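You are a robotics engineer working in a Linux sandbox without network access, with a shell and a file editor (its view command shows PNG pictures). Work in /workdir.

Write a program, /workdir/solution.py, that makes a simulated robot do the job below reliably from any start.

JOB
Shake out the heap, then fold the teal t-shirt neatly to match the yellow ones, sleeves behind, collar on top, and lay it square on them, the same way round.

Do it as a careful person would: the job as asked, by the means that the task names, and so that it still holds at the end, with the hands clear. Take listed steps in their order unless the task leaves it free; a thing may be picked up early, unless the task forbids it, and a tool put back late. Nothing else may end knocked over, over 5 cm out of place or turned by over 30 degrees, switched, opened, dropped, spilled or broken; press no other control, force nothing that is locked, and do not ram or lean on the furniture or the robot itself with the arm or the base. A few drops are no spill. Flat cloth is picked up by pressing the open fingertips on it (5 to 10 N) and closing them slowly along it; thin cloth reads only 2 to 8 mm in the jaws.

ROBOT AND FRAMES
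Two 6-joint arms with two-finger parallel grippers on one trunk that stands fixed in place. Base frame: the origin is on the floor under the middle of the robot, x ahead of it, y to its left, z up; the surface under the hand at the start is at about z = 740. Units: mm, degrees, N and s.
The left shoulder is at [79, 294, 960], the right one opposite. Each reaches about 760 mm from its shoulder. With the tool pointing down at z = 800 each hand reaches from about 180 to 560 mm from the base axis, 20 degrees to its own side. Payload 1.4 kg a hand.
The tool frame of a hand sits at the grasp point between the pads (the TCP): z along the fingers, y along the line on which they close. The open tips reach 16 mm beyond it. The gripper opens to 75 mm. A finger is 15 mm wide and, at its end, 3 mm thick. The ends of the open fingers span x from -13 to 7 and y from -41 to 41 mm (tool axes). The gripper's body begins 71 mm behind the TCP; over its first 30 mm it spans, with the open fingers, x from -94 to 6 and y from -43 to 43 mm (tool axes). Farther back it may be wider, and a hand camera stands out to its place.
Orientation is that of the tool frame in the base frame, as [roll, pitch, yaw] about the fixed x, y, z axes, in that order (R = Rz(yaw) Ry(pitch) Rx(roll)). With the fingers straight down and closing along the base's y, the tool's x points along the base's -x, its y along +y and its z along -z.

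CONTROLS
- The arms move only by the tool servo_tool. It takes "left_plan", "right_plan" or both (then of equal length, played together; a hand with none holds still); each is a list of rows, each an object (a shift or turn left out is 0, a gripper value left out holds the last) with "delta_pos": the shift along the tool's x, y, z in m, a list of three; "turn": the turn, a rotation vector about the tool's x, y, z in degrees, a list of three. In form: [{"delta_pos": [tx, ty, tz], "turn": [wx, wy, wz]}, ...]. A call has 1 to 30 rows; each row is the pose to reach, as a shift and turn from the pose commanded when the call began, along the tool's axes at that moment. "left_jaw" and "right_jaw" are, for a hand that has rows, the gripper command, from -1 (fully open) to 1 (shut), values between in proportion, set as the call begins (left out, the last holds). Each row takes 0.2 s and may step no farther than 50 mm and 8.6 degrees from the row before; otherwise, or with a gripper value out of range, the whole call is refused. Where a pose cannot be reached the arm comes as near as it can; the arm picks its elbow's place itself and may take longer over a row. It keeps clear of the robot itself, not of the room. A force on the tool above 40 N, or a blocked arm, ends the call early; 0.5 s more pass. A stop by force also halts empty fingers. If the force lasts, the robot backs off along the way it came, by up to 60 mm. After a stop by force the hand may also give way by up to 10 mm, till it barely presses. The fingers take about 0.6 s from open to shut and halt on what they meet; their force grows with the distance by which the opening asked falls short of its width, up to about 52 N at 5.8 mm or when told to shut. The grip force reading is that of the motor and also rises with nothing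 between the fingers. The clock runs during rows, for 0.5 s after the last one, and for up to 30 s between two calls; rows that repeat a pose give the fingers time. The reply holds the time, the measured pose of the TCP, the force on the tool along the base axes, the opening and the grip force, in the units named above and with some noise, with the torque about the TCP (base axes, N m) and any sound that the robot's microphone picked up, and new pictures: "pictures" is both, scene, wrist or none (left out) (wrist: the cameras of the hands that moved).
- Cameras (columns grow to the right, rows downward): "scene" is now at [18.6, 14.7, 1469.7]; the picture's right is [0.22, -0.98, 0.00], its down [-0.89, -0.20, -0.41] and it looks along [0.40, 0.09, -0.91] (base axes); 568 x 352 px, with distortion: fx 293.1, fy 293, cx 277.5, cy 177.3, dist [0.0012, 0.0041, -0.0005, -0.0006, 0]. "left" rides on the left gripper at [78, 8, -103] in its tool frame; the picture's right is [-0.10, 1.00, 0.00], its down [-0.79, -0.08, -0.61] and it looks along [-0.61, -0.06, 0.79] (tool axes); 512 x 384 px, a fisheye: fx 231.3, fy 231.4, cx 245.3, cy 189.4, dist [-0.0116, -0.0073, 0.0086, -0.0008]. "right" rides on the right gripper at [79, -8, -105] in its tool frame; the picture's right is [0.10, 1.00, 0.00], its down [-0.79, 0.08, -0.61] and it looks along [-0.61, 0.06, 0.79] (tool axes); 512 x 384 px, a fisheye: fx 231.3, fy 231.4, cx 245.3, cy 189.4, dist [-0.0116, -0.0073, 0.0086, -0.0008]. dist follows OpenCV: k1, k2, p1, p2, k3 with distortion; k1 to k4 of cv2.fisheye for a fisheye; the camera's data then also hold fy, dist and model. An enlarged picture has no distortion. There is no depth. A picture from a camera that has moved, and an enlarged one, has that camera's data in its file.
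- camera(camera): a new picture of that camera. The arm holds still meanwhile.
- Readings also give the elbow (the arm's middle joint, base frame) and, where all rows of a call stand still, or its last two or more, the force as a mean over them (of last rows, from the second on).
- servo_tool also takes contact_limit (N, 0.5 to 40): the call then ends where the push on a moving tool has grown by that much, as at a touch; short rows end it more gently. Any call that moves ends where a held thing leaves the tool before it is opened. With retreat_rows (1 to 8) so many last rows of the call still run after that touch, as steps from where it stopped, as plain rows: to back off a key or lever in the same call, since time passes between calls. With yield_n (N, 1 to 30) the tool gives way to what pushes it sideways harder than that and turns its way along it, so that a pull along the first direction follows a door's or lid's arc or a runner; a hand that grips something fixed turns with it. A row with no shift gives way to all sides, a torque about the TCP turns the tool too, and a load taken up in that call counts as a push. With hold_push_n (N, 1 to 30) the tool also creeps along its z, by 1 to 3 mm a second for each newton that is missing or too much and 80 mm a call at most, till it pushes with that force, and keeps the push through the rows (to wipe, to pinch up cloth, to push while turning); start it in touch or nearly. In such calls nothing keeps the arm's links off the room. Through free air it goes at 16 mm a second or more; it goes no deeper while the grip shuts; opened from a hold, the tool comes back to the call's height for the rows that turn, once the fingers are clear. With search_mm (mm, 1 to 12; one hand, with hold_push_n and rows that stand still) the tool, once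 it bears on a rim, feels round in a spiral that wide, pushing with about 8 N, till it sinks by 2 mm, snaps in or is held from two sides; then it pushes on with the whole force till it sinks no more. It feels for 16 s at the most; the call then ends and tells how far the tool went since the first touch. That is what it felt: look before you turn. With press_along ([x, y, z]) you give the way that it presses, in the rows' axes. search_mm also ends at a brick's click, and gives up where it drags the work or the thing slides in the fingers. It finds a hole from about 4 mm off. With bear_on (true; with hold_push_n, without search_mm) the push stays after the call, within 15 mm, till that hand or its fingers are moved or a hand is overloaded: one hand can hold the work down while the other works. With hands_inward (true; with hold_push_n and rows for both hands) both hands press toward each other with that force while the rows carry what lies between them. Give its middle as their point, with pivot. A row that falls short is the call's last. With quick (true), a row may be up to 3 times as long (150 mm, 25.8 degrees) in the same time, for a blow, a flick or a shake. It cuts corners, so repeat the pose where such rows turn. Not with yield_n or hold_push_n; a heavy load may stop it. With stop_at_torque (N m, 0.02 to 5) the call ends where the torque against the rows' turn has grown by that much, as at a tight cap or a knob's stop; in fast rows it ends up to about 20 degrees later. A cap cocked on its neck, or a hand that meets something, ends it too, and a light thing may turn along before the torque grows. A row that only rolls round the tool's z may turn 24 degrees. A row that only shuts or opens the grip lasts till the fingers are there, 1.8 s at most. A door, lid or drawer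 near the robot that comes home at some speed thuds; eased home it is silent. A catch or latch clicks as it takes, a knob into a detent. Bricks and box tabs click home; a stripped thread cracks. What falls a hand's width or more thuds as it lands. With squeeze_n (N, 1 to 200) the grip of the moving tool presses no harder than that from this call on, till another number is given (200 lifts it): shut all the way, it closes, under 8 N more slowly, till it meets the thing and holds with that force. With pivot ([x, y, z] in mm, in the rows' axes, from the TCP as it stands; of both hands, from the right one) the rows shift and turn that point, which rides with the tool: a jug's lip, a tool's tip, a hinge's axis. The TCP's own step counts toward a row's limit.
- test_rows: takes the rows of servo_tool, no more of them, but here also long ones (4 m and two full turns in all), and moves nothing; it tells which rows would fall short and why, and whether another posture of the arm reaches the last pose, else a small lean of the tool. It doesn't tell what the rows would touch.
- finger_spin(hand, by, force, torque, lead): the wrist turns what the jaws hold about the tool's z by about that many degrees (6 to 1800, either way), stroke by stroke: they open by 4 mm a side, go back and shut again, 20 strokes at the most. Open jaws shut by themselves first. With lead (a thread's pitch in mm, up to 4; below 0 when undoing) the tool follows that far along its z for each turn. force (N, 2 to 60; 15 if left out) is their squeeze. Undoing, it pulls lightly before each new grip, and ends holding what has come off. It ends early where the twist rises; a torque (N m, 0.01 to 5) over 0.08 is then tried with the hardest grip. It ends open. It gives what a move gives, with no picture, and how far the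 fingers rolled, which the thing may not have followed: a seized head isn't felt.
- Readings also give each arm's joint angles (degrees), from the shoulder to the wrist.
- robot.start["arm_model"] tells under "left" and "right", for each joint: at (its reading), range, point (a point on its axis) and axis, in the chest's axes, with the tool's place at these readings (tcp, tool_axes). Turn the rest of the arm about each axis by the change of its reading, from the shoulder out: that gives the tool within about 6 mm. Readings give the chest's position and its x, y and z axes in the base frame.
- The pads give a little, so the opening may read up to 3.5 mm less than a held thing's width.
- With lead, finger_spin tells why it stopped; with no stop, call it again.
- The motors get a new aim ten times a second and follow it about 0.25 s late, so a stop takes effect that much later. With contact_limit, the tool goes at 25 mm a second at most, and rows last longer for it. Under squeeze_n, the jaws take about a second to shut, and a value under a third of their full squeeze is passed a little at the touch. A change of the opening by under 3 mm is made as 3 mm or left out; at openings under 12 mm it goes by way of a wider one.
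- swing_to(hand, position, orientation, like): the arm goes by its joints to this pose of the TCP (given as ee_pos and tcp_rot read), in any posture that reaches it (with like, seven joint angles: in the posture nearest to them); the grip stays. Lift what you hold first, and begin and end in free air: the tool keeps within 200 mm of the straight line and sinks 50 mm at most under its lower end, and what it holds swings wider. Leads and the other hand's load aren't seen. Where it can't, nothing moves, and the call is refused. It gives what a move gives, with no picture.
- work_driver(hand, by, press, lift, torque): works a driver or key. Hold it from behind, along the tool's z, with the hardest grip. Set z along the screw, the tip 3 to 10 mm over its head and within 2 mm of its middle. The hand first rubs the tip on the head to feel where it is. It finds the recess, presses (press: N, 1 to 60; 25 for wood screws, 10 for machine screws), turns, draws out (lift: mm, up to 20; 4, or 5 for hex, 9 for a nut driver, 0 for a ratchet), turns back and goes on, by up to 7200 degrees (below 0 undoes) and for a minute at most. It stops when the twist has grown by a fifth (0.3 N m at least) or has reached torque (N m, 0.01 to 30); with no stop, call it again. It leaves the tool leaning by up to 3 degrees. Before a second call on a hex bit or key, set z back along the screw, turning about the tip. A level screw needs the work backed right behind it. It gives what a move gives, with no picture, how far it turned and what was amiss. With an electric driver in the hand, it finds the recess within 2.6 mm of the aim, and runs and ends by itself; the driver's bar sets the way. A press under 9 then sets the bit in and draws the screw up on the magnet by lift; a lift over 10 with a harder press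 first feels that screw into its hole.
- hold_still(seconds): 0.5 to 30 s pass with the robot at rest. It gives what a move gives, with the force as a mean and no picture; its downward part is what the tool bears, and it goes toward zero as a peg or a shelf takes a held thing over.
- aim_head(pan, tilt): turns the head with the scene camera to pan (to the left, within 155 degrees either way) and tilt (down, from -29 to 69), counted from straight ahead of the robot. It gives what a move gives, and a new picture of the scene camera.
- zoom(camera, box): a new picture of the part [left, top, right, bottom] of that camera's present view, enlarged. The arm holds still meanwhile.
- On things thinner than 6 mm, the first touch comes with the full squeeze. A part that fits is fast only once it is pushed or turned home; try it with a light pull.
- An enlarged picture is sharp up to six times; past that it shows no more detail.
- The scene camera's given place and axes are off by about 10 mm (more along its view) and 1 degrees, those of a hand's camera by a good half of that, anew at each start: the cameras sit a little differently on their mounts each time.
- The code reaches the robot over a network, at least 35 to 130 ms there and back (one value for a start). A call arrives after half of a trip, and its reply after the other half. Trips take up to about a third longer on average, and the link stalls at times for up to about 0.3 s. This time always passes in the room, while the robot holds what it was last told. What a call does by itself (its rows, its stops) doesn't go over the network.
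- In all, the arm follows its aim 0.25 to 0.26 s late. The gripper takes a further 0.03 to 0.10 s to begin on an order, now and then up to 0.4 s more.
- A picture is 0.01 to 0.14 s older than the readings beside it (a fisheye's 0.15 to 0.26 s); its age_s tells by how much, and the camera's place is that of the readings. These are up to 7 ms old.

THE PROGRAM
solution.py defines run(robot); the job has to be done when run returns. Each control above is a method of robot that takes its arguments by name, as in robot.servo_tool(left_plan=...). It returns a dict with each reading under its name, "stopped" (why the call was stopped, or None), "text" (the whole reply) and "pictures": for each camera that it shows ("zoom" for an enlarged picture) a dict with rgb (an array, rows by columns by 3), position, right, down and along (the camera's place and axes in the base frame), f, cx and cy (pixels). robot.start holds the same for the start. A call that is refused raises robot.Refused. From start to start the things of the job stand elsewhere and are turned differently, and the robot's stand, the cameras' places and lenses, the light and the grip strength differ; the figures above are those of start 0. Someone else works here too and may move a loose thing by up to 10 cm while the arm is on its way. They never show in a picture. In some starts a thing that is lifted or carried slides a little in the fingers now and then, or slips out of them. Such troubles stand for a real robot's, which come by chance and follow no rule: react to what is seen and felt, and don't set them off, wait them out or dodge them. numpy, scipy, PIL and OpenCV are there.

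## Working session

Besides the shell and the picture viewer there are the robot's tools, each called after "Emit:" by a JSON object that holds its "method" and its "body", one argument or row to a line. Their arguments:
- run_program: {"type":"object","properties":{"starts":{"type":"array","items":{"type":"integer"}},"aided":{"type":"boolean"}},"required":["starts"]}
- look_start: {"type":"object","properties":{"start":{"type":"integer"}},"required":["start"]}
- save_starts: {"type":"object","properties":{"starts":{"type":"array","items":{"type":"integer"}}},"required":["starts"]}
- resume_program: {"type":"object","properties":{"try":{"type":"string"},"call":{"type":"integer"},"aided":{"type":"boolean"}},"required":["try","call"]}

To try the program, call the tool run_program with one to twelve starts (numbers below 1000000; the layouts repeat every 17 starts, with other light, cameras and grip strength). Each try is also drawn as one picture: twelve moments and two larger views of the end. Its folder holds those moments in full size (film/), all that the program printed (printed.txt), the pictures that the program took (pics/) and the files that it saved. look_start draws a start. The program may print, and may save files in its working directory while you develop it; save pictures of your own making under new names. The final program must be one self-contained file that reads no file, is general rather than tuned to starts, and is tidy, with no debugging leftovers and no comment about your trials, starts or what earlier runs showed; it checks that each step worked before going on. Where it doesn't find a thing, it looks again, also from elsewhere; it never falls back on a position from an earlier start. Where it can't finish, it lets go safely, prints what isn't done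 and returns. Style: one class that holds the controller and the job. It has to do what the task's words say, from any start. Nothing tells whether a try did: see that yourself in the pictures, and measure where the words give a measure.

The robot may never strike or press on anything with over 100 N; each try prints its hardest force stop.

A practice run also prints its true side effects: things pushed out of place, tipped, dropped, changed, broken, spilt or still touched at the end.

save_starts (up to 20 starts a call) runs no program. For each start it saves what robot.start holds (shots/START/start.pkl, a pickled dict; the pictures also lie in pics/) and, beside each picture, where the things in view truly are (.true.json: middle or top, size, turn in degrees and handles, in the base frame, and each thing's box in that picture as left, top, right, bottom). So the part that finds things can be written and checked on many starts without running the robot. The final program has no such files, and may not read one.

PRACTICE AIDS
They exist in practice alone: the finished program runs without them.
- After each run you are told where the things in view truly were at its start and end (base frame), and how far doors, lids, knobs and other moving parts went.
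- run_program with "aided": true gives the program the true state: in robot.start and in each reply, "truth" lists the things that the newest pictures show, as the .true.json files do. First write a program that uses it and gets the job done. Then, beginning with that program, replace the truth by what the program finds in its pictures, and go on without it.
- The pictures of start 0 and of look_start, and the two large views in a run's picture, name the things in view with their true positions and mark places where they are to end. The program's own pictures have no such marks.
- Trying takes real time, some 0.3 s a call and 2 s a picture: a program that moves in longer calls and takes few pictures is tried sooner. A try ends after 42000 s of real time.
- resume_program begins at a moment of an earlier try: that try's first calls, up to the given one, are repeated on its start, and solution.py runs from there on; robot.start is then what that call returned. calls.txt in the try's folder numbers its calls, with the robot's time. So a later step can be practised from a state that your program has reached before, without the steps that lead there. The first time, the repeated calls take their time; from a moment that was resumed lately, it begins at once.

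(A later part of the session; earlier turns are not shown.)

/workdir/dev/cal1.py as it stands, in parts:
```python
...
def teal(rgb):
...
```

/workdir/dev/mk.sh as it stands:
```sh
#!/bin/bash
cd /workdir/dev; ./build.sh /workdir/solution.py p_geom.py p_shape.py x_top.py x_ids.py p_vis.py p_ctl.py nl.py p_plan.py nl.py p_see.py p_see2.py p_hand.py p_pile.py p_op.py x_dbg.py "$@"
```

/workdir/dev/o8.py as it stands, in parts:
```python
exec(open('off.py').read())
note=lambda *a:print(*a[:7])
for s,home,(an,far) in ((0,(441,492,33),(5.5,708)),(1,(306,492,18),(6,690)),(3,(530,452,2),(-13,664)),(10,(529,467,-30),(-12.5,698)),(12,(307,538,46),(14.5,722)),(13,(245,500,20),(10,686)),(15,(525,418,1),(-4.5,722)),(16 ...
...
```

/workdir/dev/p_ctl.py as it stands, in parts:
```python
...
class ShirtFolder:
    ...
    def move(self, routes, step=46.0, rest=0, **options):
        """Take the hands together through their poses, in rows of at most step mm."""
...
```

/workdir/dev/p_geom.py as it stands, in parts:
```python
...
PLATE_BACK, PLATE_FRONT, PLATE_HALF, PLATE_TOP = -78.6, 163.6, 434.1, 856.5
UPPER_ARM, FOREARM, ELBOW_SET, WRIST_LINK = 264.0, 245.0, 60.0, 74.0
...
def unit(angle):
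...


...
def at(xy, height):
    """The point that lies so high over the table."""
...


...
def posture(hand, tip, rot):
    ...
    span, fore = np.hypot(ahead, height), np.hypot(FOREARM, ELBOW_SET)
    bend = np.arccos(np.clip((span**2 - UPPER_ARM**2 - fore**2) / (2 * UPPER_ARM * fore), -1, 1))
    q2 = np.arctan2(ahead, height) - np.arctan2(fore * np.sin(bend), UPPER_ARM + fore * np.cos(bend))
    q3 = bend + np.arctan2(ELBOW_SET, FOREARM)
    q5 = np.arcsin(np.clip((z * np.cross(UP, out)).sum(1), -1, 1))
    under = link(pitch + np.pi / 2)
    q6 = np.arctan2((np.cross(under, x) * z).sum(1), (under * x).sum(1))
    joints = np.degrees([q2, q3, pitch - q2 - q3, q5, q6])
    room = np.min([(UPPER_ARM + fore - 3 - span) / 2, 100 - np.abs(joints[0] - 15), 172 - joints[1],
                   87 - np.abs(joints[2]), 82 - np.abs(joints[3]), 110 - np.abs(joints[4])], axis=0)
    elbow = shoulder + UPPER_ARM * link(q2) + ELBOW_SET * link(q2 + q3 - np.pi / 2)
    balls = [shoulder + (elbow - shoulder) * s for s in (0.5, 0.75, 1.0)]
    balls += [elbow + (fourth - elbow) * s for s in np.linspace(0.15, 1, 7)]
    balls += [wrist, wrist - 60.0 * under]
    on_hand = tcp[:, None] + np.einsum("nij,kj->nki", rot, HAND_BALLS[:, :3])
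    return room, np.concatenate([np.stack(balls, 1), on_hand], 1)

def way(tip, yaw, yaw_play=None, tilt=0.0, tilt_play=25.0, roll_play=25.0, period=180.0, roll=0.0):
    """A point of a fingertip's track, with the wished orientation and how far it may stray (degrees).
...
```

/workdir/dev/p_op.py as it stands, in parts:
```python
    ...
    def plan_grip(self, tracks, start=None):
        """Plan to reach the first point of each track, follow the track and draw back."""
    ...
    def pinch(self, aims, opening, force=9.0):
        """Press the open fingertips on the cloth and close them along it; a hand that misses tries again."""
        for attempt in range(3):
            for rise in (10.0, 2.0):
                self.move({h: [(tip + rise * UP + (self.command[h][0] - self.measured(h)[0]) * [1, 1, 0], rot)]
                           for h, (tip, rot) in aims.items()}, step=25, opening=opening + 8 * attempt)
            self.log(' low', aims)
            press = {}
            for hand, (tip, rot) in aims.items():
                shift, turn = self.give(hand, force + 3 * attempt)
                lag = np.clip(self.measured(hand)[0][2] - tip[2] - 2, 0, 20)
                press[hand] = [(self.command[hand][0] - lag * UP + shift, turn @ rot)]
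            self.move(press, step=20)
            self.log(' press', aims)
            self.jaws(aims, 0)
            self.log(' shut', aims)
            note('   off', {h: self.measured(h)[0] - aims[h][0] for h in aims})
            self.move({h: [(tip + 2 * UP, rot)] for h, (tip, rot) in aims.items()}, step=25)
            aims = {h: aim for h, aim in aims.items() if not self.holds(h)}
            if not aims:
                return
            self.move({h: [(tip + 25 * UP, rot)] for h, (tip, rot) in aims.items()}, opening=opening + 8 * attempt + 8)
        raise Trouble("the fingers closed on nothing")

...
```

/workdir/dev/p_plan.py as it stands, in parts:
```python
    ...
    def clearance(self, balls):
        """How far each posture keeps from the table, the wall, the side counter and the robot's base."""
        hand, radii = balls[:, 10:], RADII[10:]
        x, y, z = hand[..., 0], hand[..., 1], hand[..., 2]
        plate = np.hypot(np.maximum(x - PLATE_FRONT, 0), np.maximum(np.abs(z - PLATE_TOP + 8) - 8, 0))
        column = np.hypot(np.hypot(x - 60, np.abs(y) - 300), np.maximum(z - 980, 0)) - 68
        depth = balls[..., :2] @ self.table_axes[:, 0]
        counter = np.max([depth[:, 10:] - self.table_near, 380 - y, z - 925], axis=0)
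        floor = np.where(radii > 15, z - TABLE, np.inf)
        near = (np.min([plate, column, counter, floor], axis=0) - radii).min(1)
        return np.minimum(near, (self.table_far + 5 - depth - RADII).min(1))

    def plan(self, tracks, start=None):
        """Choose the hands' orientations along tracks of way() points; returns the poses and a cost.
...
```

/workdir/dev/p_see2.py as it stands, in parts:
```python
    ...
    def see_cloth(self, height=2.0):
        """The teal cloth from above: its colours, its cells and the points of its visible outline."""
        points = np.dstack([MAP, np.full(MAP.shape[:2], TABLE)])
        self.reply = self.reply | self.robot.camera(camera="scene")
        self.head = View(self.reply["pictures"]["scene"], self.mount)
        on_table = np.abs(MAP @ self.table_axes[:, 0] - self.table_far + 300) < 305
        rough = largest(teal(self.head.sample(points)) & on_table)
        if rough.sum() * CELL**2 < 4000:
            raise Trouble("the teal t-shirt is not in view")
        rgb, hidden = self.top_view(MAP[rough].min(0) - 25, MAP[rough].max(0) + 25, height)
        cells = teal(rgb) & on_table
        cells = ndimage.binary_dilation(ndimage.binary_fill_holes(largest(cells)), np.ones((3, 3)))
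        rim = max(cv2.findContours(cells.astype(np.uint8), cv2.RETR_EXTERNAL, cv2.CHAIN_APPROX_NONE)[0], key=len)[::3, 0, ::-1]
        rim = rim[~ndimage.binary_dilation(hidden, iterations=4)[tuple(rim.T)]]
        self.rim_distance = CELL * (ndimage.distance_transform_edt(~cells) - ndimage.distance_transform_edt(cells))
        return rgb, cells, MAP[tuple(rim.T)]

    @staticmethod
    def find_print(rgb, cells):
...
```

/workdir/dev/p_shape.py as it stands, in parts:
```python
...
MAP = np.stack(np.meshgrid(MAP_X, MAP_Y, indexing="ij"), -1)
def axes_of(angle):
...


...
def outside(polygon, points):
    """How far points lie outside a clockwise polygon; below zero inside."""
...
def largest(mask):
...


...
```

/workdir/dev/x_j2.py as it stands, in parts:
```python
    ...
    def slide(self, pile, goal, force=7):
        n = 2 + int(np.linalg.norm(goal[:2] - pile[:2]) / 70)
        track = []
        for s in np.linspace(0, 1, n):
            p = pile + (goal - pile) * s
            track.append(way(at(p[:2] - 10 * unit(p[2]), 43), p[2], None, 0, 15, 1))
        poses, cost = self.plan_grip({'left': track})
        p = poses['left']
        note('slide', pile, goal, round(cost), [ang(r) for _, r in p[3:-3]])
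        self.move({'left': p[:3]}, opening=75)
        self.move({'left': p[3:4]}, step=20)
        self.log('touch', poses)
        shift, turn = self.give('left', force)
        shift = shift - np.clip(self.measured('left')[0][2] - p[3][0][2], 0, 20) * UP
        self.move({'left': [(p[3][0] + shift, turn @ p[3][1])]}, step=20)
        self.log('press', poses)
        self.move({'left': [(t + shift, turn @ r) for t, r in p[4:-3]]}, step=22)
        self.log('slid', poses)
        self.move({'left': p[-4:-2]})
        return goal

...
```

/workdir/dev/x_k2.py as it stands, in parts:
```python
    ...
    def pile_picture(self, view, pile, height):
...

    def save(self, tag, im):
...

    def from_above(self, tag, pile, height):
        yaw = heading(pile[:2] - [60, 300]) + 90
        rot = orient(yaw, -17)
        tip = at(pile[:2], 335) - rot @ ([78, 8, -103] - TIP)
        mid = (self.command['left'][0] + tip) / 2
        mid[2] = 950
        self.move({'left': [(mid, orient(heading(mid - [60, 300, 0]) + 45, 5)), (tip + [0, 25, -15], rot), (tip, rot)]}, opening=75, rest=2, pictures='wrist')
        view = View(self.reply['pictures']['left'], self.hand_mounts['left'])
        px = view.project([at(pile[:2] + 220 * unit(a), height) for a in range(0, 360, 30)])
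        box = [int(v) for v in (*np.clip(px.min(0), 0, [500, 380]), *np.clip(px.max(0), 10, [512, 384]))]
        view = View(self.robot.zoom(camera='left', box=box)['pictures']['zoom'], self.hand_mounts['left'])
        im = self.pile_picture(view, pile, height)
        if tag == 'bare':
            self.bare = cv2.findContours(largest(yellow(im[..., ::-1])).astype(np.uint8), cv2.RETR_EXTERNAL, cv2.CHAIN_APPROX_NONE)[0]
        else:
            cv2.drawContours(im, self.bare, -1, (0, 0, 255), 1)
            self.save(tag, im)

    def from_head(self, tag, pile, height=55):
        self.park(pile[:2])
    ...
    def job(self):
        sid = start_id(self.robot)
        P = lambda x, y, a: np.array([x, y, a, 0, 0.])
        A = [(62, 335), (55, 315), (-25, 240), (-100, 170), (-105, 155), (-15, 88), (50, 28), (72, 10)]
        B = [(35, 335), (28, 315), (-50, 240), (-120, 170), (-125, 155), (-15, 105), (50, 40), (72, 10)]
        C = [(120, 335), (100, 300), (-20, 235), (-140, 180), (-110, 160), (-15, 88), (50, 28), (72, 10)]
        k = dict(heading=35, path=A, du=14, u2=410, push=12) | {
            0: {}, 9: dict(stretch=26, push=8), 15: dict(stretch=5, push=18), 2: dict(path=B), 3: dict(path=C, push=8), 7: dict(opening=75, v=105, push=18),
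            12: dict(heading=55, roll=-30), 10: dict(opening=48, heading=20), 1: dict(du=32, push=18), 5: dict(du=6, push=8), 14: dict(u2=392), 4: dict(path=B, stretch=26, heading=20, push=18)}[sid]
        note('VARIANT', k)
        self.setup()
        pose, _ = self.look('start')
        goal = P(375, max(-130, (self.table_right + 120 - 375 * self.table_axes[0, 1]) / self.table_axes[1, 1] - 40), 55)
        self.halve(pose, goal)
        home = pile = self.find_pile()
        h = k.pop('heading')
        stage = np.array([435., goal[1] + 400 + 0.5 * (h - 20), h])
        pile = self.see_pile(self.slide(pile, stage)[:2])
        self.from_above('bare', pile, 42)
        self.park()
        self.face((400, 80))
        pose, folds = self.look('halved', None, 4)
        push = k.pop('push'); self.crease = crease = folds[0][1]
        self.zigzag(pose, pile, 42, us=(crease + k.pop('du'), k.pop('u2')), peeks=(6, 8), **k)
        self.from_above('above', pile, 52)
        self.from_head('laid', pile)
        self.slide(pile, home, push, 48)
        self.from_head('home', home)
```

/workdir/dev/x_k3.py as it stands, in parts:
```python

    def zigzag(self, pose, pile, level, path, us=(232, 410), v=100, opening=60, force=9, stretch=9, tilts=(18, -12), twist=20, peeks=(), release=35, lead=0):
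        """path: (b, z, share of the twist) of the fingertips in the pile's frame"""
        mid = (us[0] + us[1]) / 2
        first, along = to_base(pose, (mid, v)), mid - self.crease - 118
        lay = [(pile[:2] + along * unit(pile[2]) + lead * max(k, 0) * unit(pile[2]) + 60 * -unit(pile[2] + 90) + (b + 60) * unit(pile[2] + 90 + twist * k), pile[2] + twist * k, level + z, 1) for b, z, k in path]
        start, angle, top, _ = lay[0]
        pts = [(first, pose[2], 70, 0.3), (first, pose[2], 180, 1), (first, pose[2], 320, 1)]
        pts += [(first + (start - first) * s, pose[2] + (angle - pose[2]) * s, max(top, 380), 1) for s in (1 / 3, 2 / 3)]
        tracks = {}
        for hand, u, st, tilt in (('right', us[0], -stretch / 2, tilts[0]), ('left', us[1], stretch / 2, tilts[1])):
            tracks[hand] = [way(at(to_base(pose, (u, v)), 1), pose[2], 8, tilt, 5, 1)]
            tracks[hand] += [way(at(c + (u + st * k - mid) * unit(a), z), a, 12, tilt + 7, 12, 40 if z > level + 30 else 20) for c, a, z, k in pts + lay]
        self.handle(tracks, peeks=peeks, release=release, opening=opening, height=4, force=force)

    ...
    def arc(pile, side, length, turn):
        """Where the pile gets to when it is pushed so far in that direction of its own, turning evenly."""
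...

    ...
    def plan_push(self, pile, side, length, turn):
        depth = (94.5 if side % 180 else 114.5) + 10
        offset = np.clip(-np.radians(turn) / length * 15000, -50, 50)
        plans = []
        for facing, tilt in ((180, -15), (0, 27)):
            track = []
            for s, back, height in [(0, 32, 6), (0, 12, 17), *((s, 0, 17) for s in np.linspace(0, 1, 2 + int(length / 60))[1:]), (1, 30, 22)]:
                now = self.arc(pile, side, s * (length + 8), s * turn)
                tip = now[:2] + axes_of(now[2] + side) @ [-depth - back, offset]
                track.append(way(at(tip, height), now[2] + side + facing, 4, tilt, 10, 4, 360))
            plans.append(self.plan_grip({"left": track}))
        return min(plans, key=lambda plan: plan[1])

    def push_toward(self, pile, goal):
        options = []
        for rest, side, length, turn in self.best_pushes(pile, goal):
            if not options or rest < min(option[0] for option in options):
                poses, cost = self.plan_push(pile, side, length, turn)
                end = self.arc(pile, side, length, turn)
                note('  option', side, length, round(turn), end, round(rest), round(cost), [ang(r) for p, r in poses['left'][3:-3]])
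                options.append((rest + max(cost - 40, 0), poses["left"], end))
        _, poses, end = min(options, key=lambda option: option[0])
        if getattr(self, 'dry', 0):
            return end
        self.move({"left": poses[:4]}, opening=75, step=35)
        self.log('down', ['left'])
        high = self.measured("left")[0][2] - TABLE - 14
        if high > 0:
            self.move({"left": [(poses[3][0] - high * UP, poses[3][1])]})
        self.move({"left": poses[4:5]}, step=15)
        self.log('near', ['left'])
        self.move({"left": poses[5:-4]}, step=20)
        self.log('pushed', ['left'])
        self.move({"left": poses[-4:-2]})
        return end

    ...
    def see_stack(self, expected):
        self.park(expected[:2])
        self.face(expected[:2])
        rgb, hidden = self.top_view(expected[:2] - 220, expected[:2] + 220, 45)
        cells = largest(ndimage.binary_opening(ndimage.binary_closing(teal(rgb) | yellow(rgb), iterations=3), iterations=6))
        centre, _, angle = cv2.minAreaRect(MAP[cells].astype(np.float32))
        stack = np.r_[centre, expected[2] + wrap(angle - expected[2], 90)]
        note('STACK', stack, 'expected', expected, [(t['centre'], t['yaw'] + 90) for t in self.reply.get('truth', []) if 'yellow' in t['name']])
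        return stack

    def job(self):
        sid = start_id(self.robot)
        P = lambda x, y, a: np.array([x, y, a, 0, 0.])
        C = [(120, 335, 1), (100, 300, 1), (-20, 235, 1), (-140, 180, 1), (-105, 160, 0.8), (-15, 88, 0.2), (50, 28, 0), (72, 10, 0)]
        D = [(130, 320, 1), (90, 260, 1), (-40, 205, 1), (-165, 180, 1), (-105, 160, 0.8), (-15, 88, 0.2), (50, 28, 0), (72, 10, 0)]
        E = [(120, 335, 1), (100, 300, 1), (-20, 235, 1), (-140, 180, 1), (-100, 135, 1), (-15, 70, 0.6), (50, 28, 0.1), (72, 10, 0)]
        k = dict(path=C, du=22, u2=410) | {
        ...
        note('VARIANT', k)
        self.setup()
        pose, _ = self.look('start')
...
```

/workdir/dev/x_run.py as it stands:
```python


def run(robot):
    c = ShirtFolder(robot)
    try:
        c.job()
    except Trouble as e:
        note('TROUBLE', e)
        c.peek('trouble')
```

View /workdir/m1.png

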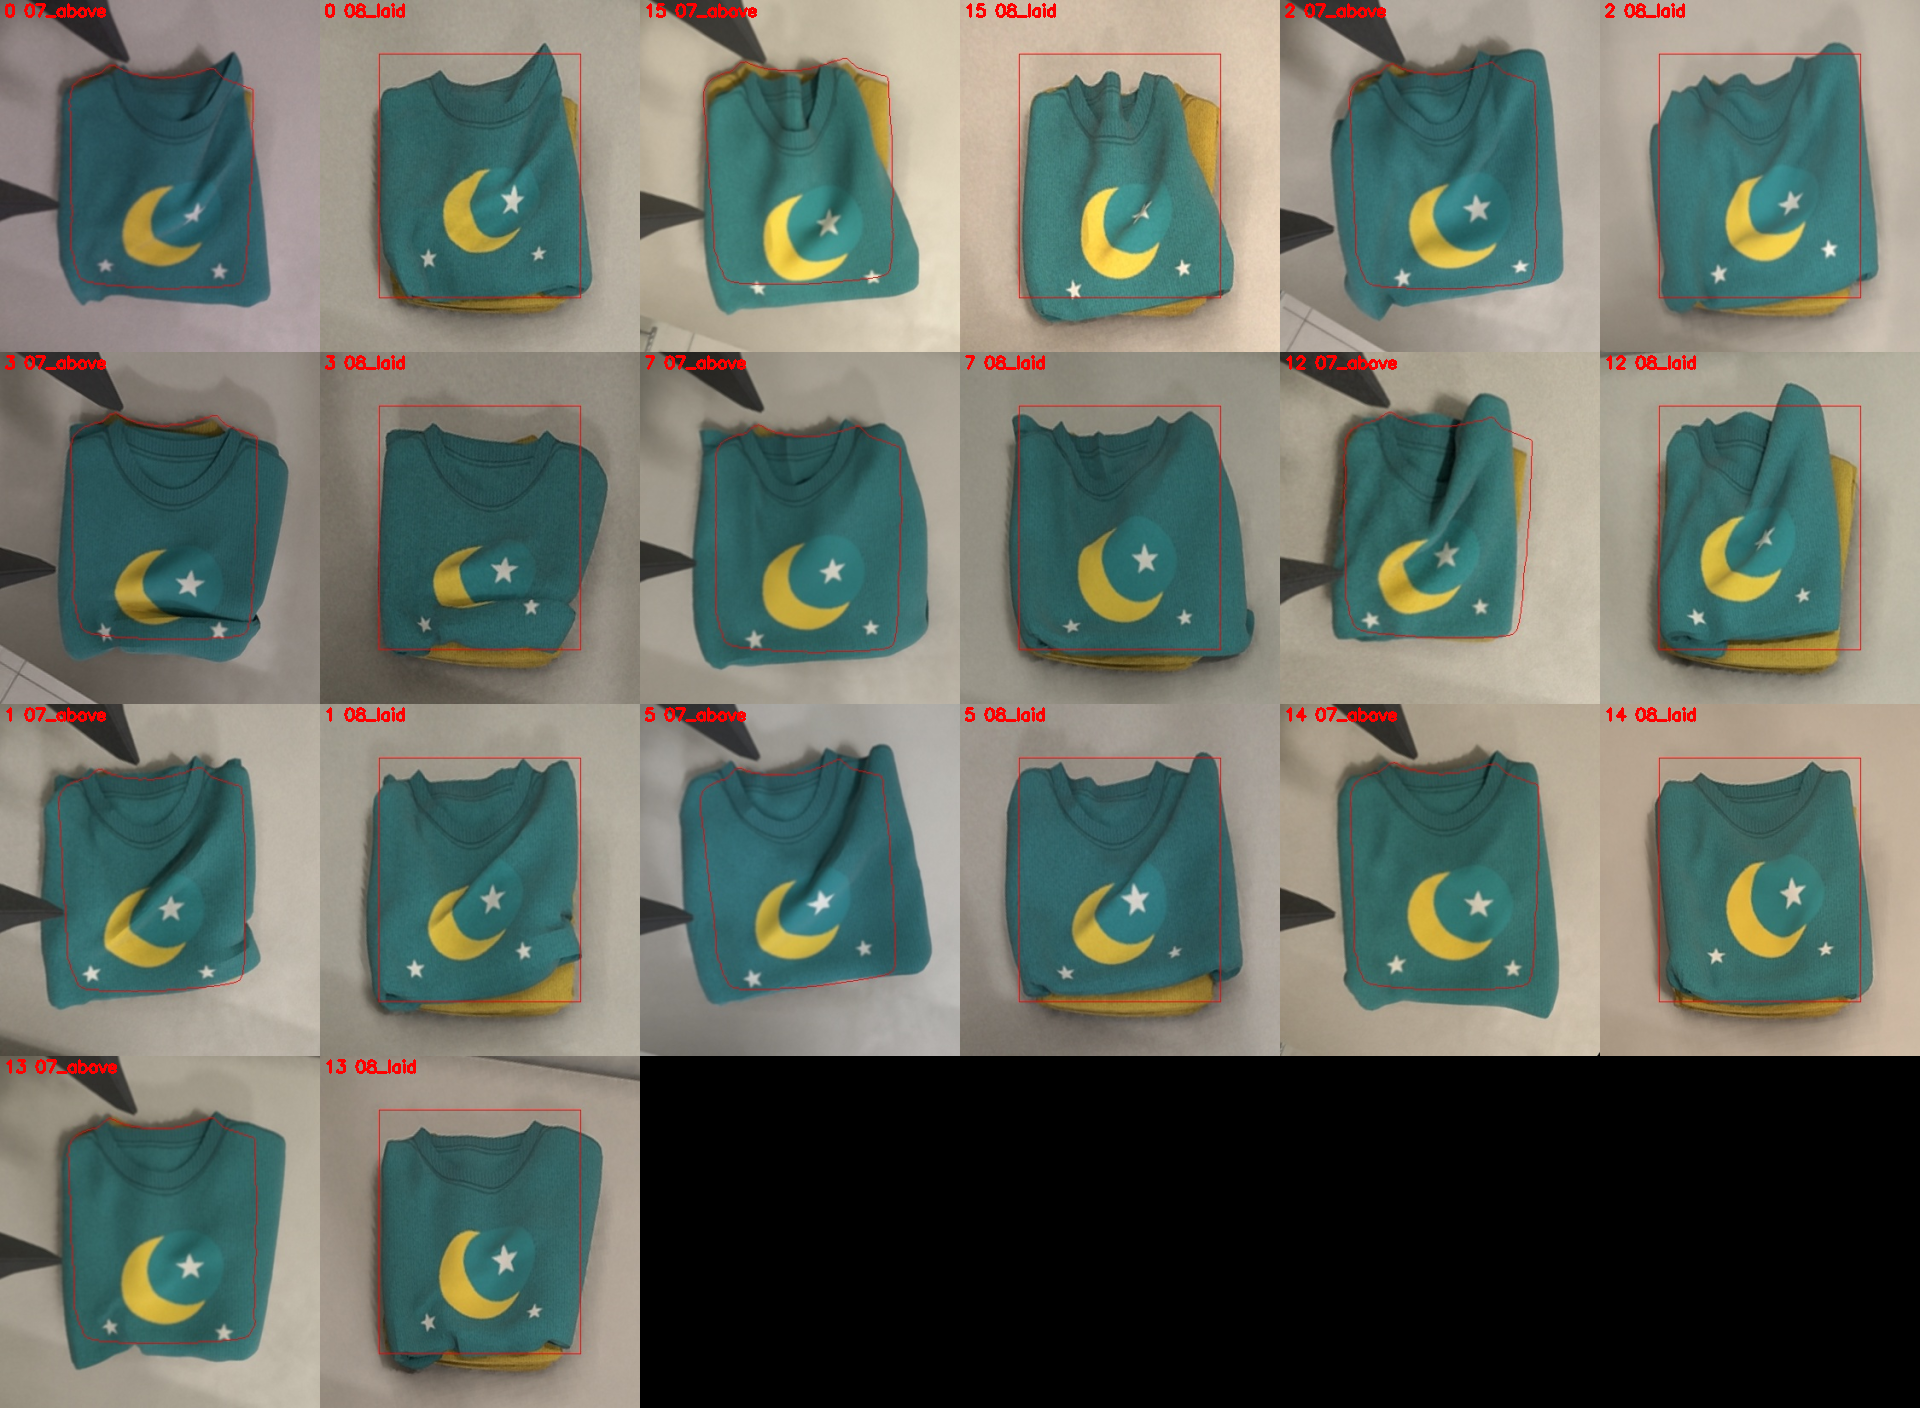

